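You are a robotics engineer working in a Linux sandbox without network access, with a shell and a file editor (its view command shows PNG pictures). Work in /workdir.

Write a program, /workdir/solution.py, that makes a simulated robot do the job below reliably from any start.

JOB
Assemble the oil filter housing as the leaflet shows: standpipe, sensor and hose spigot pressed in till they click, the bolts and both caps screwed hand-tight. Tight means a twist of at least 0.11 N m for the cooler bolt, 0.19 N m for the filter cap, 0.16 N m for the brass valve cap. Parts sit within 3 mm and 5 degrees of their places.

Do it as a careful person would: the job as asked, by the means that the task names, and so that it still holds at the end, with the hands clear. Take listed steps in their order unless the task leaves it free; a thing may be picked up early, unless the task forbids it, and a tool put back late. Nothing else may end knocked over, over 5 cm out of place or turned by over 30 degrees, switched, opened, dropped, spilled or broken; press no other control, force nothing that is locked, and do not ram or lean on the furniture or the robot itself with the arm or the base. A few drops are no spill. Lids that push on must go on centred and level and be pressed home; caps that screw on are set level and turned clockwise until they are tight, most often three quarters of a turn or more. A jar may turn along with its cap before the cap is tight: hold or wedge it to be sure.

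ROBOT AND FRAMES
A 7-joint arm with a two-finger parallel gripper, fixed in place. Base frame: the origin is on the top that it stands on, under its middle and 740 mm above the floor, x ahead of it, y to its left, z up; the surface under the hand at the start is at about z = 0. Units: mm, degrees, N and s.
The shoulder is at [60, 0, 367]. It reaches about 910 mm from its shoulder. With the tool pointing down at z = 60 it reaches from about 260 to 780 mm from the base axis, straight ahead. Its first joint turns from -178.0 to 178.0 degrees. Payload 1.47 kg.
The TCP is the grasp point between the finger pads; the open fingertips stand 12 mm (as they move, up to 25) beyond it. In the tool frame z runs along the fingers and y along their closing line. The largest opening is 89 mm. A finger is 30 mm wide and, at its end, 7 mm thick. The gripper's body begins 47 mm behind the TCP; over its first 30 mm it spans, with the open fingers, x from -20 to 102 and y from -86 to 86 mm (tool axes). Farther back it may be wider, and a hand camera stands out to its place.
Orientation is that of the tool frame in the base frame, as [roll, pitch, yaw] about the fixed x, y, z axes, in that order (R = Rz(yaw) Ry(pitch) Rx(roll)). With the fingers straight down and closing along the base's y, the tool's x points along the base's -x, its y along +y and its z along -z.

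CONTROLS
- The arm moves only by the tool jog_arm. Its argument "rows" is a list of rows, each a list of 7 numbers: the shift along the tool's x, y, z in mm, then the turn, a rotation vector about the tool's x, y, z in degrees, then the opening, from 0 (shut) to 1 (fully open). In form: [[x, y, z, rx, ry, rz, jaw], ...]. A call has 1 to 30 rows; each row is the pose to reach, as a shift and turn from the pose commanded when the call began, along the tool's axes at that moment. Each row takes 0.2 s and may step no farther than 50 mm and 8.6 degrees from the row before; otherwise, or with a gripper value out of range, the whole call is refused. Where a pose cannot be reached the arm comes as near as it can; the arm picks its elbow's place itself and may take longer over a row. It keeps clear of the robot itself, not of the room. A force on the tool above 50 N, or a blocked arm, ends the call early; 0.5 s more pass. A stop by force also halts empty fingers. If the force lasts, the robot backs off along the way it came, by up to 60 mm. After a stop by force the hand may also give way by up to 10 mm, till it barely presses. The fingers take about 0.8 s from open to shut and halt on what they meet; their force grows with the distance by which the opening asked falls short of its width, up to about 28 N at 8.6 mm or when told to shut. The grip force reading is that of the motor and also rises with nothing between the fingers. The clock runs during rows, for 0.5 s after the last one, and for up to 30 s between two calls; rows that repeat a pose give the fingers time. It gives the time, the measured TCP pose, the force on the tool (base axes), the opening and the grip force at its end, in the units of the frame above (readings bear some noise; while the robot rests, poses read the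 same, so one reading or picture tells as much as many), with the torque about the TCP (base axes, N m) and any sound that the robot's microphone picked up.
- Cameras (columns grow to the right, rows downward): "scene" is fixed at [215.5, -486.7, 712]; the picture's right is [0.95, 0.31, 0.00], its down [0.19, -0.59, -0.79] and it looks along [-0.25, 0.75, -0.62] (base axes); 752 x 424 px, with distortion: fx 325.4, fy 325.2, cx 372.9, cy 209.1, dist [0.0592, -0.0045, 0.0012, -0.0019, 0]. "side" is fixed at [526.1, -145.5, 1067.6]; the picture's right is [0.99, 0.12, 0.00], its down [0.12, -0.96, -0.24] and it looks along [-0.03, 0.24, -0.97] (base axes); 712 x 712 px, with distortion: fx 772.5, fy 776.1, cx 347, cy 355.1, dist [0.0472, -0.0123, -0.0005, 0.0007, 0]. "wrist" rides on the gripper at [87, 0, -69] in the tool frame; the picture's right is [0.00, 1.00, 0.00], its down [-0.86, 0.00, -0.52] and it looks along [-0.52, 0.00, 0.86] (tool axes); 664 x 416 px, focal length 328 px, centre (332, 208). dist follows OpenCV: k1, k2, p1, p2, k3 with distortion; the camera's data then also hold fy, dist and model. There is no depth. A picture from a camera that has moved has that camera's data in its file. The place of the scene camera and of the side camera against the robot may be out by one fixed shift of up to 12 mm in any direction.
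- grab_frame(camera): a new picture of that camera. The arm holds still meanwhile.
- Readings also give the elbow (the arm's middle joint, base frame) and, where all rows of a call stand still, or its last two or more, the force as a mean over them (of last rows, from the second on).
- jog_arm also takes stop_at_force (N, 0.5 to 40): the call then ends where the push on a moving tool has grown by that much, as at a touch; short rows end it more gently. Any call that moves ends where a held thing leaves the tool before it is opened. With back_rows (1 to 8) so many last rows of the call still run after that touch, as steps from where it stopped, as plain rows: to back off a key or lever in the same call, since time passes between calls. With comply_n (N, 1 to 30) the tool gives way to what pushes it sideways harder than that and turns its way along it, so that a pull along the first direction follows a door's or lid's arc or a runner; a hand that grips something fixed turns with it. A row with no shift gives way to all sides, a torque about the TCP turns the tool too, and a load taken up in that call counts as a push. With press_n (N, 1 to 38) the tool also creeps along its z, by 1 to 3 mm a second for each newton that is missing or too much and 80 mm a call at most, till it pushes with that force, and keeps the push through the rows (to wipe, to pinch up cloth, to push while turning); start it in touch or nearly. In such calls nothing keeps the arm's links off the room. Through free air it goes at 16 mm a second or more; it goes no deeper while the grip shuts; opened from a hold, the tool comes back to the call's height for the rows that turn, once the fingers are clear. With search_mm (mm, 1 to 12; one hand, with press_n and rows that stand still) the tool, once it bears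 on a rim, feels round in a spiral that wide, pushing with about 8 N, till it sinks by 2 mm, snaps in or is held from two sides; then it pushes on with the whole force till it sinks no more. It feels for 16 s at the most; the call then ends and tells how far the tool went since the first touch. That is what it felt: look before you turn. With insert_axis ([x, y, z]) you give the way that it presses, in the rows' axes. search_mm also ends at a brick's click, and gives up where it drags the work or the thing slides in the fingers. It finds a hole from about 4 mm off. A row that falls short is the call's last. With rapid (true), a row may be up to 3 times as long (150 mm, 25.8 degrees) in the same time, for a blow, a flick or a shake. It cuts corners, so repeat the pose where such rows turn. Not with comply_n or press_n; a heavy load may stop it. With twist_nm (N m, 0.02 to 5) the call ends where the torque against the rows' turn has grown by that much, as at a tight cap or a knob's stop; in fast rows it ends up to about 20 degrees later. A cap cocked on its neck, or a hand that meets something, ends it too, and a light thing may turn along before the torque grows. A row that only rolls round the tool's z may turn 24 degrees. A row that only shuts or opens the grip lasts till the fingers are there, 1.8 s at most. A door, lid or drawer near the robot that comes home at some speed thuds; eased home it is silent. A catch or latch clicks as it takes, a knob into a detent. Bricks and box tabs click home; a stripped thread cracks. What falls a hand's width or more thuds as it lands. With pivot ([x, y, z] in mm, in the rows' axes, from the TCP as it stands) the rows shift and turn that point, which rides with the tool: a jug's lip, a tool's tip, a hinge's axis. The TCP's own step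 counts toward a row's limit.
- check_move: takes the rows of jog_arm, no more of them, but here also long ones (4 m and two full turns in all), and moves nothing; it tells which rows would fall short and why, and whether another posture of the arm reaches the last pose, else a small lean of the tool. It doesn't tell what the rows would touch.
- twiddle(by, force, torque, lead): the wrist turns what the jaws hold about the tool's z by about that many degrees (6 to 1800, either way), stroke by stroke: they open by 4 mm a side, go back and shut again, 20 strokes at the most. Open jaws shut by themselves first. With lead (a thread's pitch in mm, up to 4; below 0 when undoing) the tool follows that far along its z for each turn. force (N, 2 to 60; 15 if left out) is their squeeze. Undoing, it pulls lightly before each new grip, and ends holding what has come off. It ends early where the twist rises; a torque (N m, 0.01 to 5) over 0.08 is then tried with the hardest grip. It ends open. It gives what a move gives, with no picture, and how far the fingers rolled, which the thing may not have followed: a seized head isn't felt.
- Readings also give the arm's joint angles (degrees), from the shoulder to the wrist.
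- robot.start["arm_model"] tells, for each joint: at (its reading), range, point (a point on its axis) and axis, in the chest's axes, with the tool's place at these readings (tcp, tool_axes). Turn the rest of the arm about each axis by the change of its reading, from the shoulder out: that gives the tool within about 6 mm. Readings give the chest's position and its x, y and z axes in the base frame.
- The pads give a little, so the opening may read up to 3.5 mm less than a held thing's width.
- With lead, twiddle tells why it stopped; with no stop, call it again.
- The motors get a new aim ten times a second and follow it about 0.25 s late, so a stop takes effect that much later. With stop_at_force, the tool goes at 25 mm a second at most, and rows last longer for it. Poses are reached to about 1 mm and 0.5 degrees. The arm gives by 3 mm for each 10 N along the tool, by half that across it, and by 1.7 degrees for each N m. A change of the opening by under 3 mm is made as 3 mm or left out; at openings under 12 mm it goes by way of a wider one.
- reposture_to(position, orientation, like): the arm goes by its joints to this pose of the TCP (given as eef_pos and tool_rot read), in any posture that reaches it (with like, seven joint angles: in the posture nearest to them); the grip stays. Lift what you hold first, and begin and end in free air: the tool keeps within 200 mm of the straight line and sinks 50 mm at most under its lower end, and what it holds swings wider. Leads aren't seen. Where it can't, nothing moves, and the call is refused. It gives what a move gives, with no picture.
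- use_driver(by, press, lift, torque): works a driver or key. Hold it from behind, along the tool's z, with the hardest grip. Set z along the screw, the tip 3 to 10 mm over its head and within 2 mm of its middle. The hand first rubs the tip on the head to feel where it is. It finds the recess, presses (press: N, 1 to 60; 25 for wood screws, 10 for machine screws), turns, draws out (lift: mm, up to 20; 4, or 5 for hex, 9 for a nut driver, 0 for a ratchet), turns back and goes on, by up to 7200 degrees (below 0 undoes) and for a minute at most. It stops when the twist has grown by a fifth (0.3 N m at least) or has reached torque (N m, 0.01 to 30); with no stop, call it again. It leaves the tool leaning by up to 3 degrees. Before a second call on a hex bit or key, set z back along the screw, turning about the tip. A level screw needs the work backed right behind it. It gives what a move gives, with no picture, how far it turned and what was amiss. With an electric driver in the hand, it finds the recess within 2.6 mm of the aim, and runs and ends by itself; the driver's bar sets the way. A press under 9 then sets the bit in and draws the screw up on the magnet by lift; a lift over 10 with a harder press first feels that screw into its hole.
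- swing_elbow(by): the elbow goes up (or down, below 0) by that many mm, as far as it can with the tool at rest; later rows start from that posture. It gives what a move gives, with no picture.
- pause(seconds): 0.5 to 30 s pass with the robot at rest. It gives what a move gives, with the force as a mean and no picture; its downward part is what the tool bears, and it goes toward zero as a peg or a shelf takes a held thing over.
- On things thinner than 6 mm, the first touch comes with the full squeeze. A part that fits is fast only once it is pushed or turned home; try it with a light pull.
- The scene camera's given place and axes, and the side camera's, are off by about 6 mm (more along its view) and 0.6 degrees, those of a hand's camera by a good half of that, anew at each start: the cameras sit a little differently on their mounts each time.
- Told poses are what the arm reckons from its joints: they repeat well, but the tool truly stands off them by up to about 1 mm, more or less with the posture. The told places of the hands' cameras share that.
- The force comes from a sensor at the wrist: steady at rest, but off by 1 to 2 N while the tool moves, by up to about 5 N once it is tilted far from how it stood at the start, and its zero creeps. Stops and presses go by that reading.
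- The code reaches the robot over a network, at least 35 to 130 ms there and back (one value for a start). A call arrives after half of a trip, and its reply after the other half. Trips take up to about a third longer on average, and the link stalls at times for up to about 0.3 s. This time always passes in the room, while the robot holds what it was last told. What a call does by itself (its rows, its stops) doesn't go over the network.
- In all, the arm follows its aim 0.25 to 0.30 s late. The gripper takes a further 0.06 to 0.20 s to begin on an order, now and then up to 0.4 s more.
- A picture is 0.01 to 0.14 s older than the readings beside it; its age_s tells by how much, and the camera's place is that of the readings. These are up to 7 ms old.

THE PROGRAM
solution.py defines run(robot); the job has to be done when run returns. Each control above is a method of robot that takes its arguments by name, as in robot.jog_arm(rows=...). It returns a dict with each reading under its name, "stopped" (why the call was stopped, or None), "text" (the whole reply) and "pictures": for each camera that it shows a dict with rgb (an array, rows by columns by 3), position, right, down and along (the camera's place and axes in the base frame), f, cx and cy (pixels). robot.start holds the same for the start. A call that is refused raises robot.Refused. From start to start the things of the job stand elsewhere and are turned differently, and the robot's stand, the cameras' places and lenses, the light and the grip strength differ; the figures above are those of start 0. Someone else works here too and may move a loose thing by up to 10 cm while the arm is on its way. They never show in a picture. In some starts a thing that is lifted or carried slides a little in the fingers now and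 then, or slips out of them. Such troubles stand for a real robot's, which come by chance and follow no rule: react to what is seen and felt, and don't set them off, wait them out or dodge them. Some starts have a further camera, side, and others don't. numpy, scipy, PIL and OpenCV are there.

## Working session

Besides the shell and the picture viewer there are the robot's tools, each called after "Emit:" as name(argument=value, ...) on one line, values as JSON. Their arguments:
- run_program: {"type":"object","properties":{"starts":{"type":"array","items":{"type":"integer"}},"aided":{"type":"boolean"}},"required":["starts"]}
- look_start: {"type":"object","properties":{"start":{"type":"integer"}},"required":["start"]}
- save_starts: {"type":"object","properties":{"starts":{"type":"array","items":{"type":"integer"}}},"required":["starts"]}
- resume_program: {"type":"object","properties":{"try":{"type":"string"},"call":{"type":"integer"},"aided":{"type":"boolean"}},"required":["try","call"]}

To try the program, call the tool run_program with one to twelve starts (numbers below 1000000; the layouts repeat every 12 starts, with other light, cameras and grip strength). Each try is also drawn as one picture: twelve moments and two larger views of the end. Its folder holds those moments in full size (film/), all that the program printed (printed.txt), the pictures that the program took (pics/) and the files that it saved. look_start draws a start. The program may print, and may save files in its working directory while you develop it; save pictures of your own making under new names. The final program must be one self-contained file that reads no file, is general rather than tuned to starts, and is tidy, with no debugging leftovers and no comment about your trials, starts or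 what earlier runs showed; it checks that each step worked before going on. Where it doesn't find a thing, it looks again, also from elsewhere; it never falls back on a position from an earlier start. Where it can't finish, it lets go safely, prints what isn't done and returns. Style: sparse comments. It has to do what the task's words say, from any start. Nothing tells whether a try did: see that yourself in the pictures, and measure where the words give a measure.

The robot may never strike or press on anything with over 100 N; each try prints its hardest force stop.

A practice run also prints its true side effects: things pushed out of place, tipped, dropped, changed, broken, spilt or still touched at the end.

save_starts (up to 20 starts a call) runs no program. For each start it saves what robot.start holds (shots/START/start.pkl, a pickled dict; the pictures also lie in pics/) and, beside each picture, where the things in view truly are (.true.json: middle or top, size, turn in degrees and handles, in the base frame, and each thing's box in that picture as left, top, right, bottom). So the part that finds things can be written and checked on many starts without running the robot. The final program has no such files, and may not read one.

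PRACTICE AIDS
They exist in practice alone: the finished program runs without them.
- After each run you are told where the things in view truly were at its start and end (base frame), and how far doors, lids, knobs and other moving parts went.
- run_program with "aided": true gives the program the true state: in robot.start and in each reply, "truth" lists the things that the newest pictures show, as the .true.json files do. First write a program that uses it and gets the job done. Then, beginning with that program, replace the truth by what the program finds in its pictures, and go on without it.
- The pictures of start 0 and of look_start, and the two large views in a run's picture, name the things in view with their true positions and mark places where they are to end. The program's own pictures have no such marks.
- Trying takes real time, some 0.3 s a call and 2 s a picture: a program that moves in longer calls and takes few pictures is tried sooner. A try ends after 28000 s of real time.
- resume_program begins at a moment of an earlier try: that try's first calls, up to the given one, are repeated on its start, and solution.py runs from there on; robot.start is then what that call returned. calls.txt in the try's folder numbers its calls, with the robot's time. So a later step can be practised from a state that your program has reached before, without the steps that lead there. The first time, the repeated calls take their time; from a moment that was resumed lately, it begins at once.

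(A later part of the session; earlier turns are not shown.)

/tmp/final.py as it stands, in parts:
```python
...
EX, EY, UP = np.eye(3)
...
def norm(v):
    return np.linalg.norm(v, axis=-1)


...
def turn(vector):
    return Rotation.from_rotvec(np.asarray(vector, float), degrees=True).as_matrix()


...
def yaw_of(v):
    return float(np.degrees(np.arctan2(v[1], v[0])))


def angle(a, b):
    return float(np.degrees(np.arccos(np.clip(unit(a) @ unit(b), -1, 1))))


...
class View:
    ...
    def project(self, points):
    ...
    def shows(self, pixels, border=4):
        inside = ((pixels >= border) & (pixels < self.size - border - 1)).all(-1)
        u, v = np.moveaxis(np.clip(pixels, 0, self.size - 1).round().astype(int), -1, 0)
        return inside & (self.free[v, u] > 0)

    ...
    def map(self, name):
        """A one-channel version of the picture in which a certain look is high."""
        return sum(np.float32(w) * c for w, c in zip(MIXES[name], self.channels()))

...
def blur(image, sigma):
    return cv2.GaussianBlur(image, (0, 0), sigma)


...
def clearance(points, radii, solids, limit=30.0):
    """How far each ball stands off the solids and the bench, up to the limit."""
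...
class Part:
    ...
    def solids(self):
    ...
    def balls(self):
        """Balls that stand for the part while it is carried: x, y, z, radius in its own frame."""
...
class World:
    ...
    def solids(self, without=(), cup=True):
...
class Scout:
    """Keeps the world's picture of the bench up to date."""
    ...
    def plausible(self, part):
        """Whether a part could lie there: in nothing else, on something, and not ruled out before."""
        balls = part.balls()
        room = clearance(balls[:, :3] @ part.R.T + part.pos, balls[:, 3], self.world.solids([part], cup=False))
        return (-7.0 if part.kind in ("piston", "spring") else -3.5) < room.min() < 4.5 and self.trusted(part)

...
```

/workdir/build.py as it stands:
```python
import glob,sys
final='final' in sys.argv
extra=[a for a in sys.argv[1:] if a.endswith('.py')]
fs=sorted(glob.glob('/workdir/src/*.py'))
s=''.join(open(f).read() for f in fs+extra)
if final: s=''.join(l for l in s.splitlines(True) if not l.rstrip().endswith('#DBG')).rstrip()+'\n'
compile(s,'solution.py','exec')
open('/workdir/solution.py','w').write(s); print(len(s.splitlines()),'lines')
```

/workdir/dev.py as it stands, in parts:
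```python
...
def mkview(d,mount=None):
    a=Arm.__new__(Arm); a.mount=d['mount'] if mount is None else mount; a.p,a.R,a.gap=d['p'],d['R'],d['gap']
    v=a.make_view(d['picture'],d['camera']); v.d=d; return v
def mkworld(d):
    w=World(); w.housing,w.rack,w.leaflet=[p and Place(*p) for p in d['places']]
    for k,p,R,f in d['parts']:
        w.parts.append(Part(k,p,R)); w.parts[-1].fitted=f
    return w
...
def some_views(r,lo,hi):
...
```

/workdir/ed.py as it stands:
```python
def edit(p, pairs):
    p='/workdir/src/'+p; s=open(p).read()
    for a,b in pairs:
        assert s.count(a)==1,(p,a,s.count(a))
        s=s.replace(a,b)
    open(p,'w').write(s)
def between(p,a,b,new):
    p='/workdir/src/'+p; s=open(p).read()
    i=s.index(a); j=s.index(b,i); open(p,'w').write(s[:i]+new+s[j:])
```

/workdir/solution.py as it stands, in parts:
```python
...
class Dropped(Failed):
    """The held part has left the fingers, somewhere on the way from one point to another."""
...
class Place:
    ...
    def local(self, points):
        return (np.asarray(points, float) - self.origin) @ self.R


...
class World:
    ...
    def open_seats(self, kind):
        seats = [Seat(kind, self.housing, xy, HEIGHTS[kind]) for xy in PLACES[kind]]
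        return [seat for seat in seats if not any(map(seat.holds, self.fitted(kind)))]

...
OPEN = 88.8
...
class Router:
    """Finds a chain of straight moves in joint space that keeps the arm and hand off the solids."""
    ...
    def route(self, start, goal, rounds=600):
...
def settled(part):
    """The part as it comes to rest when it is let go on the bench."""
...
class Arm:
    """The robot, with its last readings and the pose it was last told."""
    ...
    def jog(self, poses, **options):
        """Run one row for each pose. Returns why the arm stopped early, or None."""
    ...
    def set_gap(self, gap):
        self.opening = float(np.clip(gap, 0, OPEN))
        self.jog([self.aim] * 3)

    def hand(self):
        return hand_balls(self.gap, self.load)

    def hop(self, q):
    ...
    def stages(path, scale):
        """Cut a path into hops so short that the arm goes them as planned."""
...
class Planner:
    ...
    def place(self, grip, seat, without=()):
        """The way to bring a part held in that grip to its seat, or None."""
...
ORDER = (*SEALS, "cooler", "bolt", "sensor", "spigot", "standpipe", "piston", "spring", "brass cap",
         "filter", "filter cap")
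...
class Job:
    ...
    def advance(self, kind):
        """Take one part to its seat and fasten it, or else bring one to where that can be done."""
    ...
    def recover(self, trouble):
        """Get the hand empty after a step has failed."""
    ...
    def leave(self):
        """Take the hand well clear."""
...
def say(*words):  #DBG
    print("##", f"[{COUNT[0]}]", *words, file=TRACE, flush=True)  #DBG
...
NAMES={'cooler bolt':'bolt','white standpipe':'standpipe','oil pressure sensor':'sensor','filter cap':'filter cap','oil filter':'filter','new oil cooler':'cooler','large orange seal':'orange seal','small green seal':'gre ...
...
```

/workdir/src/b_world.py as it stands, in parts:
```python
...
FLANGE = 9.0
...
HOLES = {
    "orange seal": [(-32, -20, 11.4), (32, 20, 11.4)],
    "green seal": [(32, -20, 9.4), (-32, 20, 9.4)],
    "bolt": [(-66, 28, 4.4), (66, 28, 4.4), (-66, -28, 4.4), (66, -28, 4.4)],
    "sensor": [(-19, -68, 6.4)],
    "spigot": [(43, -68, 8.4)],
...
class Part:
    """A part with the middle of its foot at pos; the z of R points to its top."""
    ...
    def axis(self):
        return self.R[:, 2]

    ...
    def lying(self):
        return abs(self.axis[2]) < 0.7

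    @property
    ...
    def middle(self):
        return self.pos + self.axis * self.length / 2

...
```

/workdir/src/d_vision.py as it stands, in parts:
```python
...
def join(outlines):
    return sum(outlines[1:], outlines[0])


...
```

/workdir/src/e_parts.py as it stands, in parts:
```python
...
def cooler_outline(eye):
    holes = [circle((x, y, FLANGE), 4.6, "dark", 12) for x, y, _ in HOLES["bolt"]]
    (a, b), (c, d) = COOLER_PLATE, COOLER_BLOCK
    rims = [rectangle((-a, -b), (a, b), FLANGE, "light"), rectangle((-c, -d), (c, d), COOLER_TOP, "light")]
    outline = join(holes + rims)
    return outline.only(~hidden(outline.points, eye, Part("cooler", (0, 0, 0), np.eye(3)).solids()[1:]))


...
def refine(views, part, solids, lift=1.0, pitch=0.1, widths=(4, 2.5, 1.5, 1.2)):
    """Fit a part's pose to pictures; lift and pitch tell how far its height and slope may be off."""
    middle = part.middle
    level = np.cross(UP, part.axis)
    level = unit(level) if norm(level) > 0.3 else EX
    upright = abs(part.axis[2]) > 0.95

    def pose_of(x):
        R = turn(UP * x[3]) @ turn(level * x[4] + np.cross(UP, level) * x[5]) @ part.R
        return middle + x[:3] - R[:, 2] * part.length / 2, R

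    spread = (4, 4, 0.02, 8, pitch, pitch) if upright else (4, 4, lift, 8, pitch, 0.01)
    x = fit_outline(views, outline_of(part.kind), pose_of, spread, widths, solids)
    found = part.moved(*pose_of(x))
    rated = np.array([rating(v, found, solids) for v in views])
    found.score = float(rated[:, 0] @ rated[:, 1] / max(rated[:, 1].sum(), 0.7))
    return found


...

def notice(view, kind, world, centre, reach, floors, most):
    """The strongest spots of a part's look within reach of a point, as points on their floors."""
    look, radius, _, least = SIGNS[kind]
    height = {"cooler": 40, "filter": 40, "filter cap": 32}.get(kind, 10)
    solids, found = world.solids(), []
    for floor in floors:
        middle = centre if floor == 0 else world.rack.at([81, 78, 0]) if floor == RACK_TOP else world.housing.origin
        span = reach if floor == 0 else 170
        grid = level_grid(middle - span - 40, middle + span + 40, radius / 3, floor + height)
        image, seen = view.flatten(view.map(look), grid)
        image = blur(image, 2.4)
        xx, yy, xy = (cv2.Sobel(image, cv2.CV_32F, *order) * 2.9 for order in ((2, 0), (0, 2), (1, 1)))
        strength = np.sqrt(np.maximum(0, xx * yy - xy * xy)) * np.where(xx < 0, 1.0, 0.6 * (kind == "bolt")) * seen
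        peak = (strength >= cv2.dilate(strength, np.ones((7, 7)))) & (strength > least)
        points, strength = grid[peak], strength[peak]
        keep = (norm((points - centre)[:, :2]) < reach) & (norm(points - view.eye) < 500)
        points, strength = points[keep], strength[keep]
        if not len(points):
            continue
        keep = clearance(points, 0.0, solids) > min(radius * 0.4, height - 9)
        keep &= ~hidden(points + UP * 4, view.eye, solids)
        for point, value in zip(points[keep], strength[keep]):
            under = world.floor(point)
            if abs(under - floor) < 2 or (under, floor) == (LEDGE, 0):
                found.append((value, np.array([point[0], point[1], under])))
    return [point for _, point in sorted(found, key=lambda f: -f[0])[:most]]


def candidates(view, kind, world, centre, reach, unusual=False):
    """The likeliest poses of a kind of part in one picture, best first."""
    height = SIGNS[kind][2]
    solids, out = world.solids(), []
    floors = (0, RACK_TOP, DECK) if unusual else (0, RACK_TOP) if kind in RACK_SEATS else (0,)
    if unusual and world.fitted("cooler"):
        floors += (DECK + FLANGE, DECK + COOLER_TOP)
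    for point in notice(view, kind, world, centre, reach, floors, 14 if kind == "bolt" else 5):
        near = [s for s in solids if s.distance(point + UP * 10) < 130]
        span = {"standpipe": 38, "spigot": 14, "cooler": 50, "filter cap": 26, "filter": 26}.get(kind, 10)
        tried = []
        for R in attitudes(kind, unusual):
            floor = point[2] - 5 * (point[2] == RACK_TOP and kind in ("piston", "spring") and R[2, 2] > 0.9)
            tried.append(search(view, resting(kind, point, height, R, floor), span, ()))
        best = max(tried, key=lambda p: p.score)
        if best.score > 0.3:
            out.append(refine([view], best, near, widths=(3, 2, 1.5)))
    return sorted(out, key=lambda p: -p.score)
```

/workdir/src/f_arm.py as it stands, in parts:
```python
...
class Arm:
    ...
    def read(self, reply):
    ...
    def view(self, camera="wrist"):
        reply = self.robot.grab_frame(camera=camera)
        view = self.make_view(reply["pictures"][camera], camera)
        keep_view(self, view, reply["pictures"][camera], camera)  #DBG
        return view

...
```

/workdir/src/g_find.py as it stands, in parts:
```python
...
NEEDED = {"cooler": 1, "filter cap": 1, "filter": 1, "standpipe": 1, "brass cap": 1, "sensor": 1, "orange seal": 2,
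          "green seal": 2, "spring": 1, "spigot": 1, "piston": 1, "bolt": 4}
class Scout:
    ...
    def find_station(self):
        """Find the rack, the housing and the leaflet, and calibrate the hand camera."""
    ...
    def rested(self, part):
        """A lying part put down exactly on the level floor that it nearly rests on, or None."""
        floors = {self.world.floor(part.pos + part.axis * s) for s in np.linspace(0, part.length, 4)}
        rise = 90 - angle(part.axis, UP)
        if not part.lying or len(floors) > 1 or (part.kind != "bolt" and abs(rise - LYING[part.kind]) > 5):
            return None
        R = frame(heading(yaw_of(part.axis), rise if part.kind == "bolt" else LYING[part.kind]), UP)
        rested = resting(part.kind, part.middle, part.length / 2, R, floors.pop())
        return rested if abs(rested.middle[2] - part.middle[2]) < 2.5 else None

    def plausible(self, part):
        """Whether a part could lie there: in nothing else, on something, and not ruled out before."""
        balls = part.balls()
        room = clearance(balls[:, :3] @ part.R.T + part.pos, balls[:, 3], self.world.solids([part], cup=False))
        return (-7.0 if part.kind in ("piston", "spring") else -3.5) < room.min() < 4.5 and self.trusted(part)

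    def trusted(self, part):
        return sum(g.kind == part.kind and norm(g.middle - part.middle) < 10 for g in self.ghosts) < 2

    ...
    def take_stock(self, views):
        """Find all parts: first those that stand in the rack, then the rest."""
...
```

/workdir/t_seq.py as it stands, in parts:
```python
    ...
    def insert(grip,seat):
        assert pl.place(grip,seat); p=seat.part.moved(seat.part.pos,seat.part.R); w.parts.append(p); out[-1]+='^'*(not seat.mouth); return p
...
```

View /tmp/s.png

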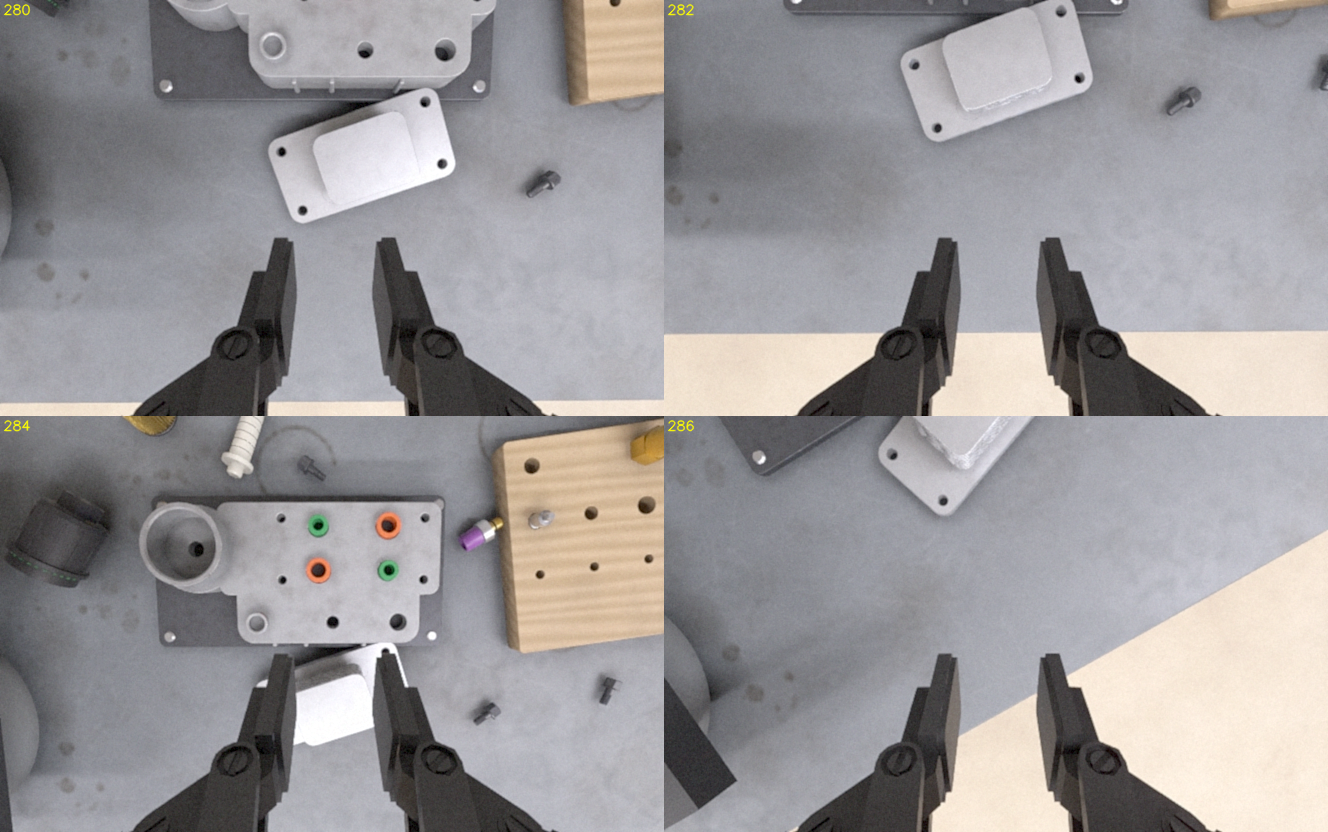

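```bash
cd /workdir && export OMP_NUM_THREADS=1 && grep -H "TROUBLE" runs/0{28,29,30,31}_*/trace.txt | grep -v "no cooler was" | sed 's/runs\///; s/\/trace.txt:##//' | cut -c1-120 | grep -c . ; grep -H "TROUBLE.*slipped" runs/0{28,29,30,31}_*/trace.txt | sed 's/runs\///; s/\/trace.txt:##//' | cut -c1-100; grep -h "TROUBLE" runs/0{30,31}_*/trace.txt | sed 's/.*TROUBLE//' | sort | uniq -c | sort -rn; python3 - <<'E'
exec(open('/workdir/dev.py').read())
vs=some_views('runs/031_start84',279,290); w=mkworld(vs[0]); sc=Scout.__new__(Scout); sc.world=w; sc.ghosts=[]
for d in vs[:2]:
    for p in candidates(mkview(d),'cooler',w,np.array([430,30,0.]),200,True)[:2]:
        b=p.balls(); print(d['call'],round(p.score,2),p.middle,sc.plausible(p),clearance(b[:,:3]@p.R.T+p.pos,b[:,3],w.solids()).min())
E
```

```text
86
028_start49 [395] TROUBLE bolt the bolt slipped out of the fingers
028_start59 [105] TROUBLE orange seal the orange seal slipped out of the fingers
029_start64 [823] TROUBLE spigot the spigot slipped out of the fingers
029_start67 [459] TROUBLE bolt the bolt slipped out of the fingers
029_start68 [149] TROUBLE orange seal the orange seal slipped out of the fingers
029_start69 [924] TROUBLE brass cap the brass cap slipped out of the fingers
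029_start69 [1027] TROUBLE filter cap the filter cap slipped out of the fingers
030_start72 [446] TROUBLE bolt the bolt slipped out of the fingers
030_start75 [734] TROUBLE standpipe the standpipe slipped out of the fingers
030_start80 [220] TROUBLE green seal the green seal slipped out of the fingers
030_start80 [514] TROUBLE bolt the bolt slipped out of the fingers
030_start82 [834] TROUBLE spring the spring slipped out of the fingers
031_start84 [276] TROUBLE cooler the cooler slipped out of the fingers
031_start89 [620] TROUBLE spigot the spigot slipped out of the fingers
031_start92 [497] TROUBLE bolt the bolt slipped out of the fingers
031_start92 [603] TROUBLE bolt the bolt slipped out of the fingers
      7  cooler no cooler was found
      6  bolt the part is not seen where it was
      4  bolt the bolt slipped out of the fingers
      1  standpipe the standpipe slipped out of the fingers
      1  spring the spring slipped out of the fingers
      1  spigot the spigot slipped out of the fingers
      1  green seal the part is not seen where it was
      1  green seal the green seal slipped out of the fingers
      1  filter the part is not seen where it was
      1  filter the fingers did not close on the part
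      1  filter cap the part is not seen where it was
      1  cooler the part did not go into its seat
      1  cooler the fingers met something on the way down
      1  cooler the cooler slipped out of the fingers
      1  bolt there is no way to the seat with this grip
      1  bolt the fingers met something on the way down
      1  bolt the fingers did not close on the part
280 0.76 [435.43  34.94  23.5 ] False -7.979585110469591
280 0.75 [435.27  34.88  23.5 ] False -7.976306966849649
282 0.64 [435.21  35.06  23.5 ] False -7.985009262569746
282 0.12 [ 448.04 -150.06   23.5 ] True -0.00018297417849488795
```

```bash
cd /workdir && export OMP_NUM_THREADS=1 && python3 - <<'E'
from ed import *
edit('b_world.py',[('''        return abs(self.axis[2]) < 0.7
''','''        return abs(self.axis[2]) < 0.7 and self.kind != "cooler"
''')])
edit('e_parts.py',[
('''    spread = (4, 4, 0.02, 8, pitch, pitch) if upright else (4, 4, lift, 8, pitch, 0.01)
''','''    spread = (4, 4, 0.02, 8, pitch, pitch) if upright else (4, 4, lift, 8, pitch, 0.01)
    if part.kind == "cooler" and angle(part.axis, UP) > 0.6:
        spread = (4, 4, 4, 8, 5, 5)
'''),
('''        image = blur(image, 2.4)
        xx, yy, xy = (cv2.Sobel(image, cv2.CV_32F, *order) * 2.9 for order in ((2, 0), (0, 2), (1, 1)))
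        strength = np.sqrt(np.maximum(0, xx * yy - xy * xy)) * np.where(xx < 0, 1.0, 0.6 * (kind == "bolt")) * seen
''','''        strength = blobs(image, 2.4, 0.6 * (kind == "bolt")) * seen
'''),
('''def notice(view''','''def blobs(image, sigma, hollows=0.0):
    """How much an image bulges at each pixel; hollows count by that share."""
    image = blur(image, sigma)
    xx, yy, xy = (cv2.Sobel(image, cv2.CV_32F, *order) * sigma ** 2 / 2 for order in ((2, 0), (0, 2), (1, 1)))
    return np.sqrt(np.maximum(0, xx * yy - xy * xy)) * np.where(xx < 0, 1.0, hollows)


def leaning_coolers(view, centre, reach):
    """Poses of the cooler, however it leans, from any three dark spots that may be its holes."""
    strength = np.maximum(*(blobs(view.map("dark"), sigma) for sigma in (2.6, 4.0))) * view.free
    v, u = np.nonzero((strength >= cv2.dilate(strength, np.ones((11, 11)))) & (strength > 0.15))
    rays = ((np.column_stack([u, v]) - view.centre) / view.focal)[np.argsort(-strength[v, u])[:22]]
    holes = np.array([(x, y, 0.0) for x, y, _ in HOLES["bolt"][:3]])
    poses = []
    for three in itertools.permutations(rays, 3):
        for spin, shift in zip(*cv2.solveP3P(holes, np.array(three), np.eye(3), None, cv2.SOLVEPNP_AP3P)[1:]):
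            pos = view.eye + view.axes @ shift[:, 0]
            if 4 < pos[2] < 110 and norm((pos - centre)[:2]) < reach + 40 and shift[2, 0] > 0:
                R = view.axes @ cv2.Rodrigues(spin)[0]
                R = R if R[:, 2] @ (view.eye - pos) > 0 else R @ turn(EX * 180)
                if R[2, 2] > 0.3:
                    poses.append((pos - R[:, 2] * FLANGE, R))
    if not poses:
        return []
    pos, R = (np.array(a) for a in zip(*poses))
    outline = cooler_outline(UP * 1e3)
    inner, outer = (view.project((outline.points + s * outline.outward) @ np.swapaxes(R, 1, 2) + pos[:, None])
                    for s in (-3, 3))
    a, b = (cv2.remap(view.map("light"), p.astype(np.float32), None, cv2.INTER_LINEAR) for p in (inner, outer))
    falls = np.tanh((a - b) / 0.15) * np.where(outline.looks == "dark", -0.5, 1) * view.shows(inner) * view.shows(outer)
    return [Part("cooler", pos[i], R[i]) for i in np.argsort(-falls.sum(1))[:4]]


def notice(view'''),
('''            out.append(refine([view], best, near, widths=(3, 2, 1.5)))
''','''            out.append(refine([view], best, near, widths=(3, 2, 1.5)))
    if unusual and kind == "cooler":
        out += [refine([view], p, (), widths=(7, 4, 2.5, 1.5)) for p in leaning_coolers(view, centre, reach)]
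''')])
edit('g_find.py',[
('''        room = clearance(balls[:, :3] @ part.R.T + part.pos, balls[:, 3], self.world.solids([part], cup=False))
        return (-7.0''','''        points = balls[:, :3] @ part.R.T + part.pos
        if part.kind == "cooler":
            # It pushes loose parts aside, or rests on them.
            fixed = self.world.solids([p for p in self.world.parts if not p.fitted])
            return -3.5 < clearance(points, balls[:, 3], fixed).min() < 25 and self.trusted(part)
        room = clearance(points, balls[:, 3], self.world.solids([part], cup=False))
        return (-7.0''')])
E
cat > t_lean.py <<'E'
exec(open('/workdir/dev.py').read())
vs=some_views(sys.argv[1],int(sys.argv[2]),int(sys.argv[3])); w=mkworld(vs[0]); sc=Scout.__new__(Scout); sc.world=w; sc.ghosts=[]
for d in vs:
    v=mkview(d); T=time.process_time(); g=leaning_coolers(v,w.housing.origin,640); T=time.process_time()-T
    r=sorted((refine([v],p,(),widths=(7,4,2.5,1.5)) for p in g),key=lambda p:-p.score)
    print(d['call'],f'{T:.1f}s',' | '.join(f'{p.score:.2f} {p.middle.round(1)} t{angle(p.axis,UP):.1f} y{yaw_of(p.R[:,0])%180:.0f} {"ok" if sc.plausible(p) else "no"}' for p in r[:2]))
E
python3 t_lean.py runs/031_start84 254 345
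```

```text
254 0.6s 0.91 [402.9  -6.2  26.1] t1.1 y28 ok | 0.91 [402.7  -6.1  25.8] t1.1 y28 ok
256 0.4s 0.94 [402.1  -6.   25.7] t0.5 y28 ok | 0.94 [402.1  -6.1  25.7] t0.5 y28 ok
258 0.6s 0.92 [403.2  -5.6  25.8] t0.9 y28 ok | 0.92 [403.1  -5.6  25.6] t1.0 y28 ok
260 0.6s 0.95 [402.6  -4.8  24.8] t1.0 y28 ok | 0.95 [402.5  -4.8  24.9] t1.0 y28 ok
263 0.6s 0.93 [401.8  -8.2  26.5] t1.6 y28 ok | 0.93 [401.8  -8.1  26.4] t1.6 y28 ok
268 0.3s 0.84 [402.9  -6.9  25.2] t4.3 y28 ok | 0.70 [402.5  -7.2  32.4] t4.5 y27 ok
280 0.6s 0.92 [435.8  34.6  29.7] t4.3 y19 ok | 0.91 [436.5  32.5  31.6] t10.0 y19 ok
282 0.4s 0.96 [436.2  33.7  30.1] t4.4 y18 ok | 0.96 [436.2  33.7  30.1] t4.4 y18 ok
284 0.6s 0.54 [454.6 186.4  65.6] t3.0 y180 no | 0.52 [454.1 186.7  64.7] t3.3 y179 no
286 0.1s 0.39 [ 139.1 -118.1   56.9] t72.9 y30 no | 0.30 [182.2 -86.5  83.7] t73.8 y123 no
289 0.6s 0.95 [436.   34.5  27.5] t3.9 y19 ok | 0.95 [436.   34.6  28. ] t3.9 y19 ok
291 0.6s 0.54 [457.7 187.2  61.3] t1.8 y0 no | 0.51 [458.2 186.7  62.7] t1.2 y0 no
293 0.6s 0.50 [454.5 185.4  58.6] t0.4 y179 no | 0.49 [303.4 200.8 106.7] t72.1 y82 no
295 0.6s 0.96 [436.4  34.7  30.7] t4.5 y19 ok | 0.90 [435.7  36.5  34.5] t3.7 y19 ok
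298 0.6s 0.51 [221.8 184.9  15.5] t46.8 y101 no | 0.51 [209.2 227.7  73.6] t72.9 y19 no
301 0.6s 0.43 [521.5 464.7 104.2] t53.6 y131 no | 0.39 [722.7 215.6 102.9] t48.8 y158 ok
304 0.6s 0.71 [453.8 187.8  62.6] t2.8 y1 no | 0.70 [453.7 188.3  63.8] t2.4 y1 no
307 0.6s 0.44 [212.1 229.2 100.9] t53.0 y176 ok | 0.43 [ 52.5 -11.3 109.7] t45.2 y114 no
310 0.6s 0.84 [434.2  38.1  33. ] t8.5 y18 ok | 0.80 [434.   38.1  34.9] t9.2 y18 ok
312 0.6s 0.49 [458.4 184.6  63.1] t0.9 y0 no | 0.42 [499.9 147.9  58.6] t68.3 y102 no
315 0.6s 0.56 [782.5 240.9  58.9] t24.9 y87 no | 0.52 [792.1 237.5  69.5] t32.0 y82 no
320 0.6s 0.46 [158.8 170.9  93. ] t70.1 y122 no | 0.45 [ 13.6 -72.  109.5] t29.0 y77 no
322 0.6s 0.49 [288.  397.6  99.8] t57.2 y25 no | 0.40 [266.4 428.6  75.6] t47.5 y134 no
325 0.1s 0.50 [ 93.2 -95.7  46.3] t43.6 y2 no | 0.49 [  94.4 -122.    64.7] t45.9 y156 no
329 0.6s 0.66 [578.2 503.4  59.7] t63.5 y135 no | 0.54 [586.3 500.8  70.5] t66.8 y135 no
332 0.6s 0.42 [360.2  49.6  85.9] t53.3 y131 ok | 0.41 [305.   96.9  91.1] t68.1 y105 ok
336 0.6s 0.52 [777.9 239.4  45.5] t20.1 y86 no | 0.51 [779.1 237.2  53.4] t20.4 y85 no
339 0.6s 0.50 [277.7 516.4 117.4] t60.0 y79 no | 0.48 [269.3 485.   89.6] t71.4 y142 no
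341 0.6s 0.48 [623.  203.2  33.9] t67.9 y96 no | 0.47 [741.6 265.1  81.8] t31.4 y35 no
343 0.6s 0.45 [316.4 482.8  55.4] t19.2 y170 no | 0.44 [266.3 438.3 119.2] t48.7 y78 no
```

```bash
cd /workdir && export OMP_NUM_THREADS=1 && python3 - <<'E'
from ed import *
edit('g_find.py',[
('''        """A lying part put down exactly on the level floor that it nearly rests on, or None."""
''','''        """A part put down exactly on the level floor that it nearly rests on, or None."""
        if part.kind == "cooler":
            return settled(part) if 0.6 < angle(part.axis, UP) < 2.5 and part.pos[2] < 4 else None
''')])
E
cat > x_stress.py <<'E'


# practice only: let parts fall at random points of the carry, to exercise the recovery
DROPS = {"orange seal": 1, "green seal": 1, "cooler": 3, "bolt": 2, "sensor": 1, "spigot": 1, "standpipe": 1, "piston": 1,
         "spring": 1, "brass cap": 1, "filter": 1, "filter cap": 1}
def run(robot):
    job = Job(robot); arm = job.arm; w = job.world
    rng = np.random.default_rng(int(abs(arm.q).sum() * 1000) + int(robot.start["pictures"]["scene"]["rgb"].sum()))
    left = dict(DROPS); insert = job.insert; outcome = []
    def falling_insert(grip, seat):
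        kind = grip.held.kind
        if left[kind] and seat.mouth:
            move = job.planner.place(grip, seat)
            path = move and Router(w.solids(), arm.hand(), arm.rng, 16.0).route(arm.q, move.q)
            if path:
                left[kind] -= 1
                qs = [arm.q] + list(Arm.stages(path, 1.0)); s = rng.random() * (len(qs) - 1); k = int(s)
                for q in qs[1:k + 1]: arm.hop(q)
                before = arm.p
                arm.hop(qs[k] + (qs[k + 1] - qs[k]) * (s - k))
                held, arm.load = arm.load, None
                at = arm.p + arm.R @ held.middle
                arm.set_gap(min(OPEN, arm.gap + 22)); arm.jog([arm.aim] * 4)
                arm.load = held
                say("INJECT", kind, "at", w.housing.local(at).round(), "lean", round(angle(arm.R @ held.axis, UP)))
                raise Dropped(kind, before, arm.p + (arm.p - before) * 0.2)
        return insert(grip, seat)
    job.insert = falling_insert
    try:
        job.scout.take_stock(job.scout.find_station())
        for kind in ORDER:
            if (kind == "bolt" and w.open_seats("cooler")) or (kind == "spring" and w.open_seats("piston")): continue
            troubles = lost = 0
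            for _ in range(12 * NEEDED[kind] + 6):
                if not w.open_seats(kind) or troubles > 5 + 2 * NEEDED[kind] + DROPS[kind] or lost > 1: break
                try: job.advance(kind)
                except Exception as trouble:
                    if not isinstance(trouble, Failed):
                        import traceback; traceback.print_exc()
                    say("TROUBLE", kind, trouble); troubles += 1; lost += "was found" in str(trouble)
                    job.recover(trouble)
            if w.open_seats(kind):
                outcome.append(kind); say("GAVE UP", kind, [t for t in arm.reply.get("truth") or [] if NAMES.get(t["name"]) == kind])
                w.parts = [p for p in w.parts if p.kind != kind or p.fitted or p.score > 0.8]
    except Failed as trouble:
        print("stopped", trouble)
    print("gave up:", outcome)
    job.leave()
E
python3 build.py x_stress.py && timeout 300 python3 t_seq.py 1
```

```text
2871 lines
1 (20s) oraal:4(p2) oraal:4(p2) greal:3(p2) greal:3(p2) cooer:3(p1) bollt:3(s2,j-2,a360) bollt:2> bollt:7(s2,j9,a360) bollt:6(s2,j-5,a360) bollt:5(s2,j-6,a360) senor:6(p1) spiot:3> spiot:3(p1) stape:3(p1) pison:3(n2,a360) sprng:3(n2,a360) braap:1(s2,j-17,a360) filer:1(p1) filap:1(s2,j-20,a360)
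```

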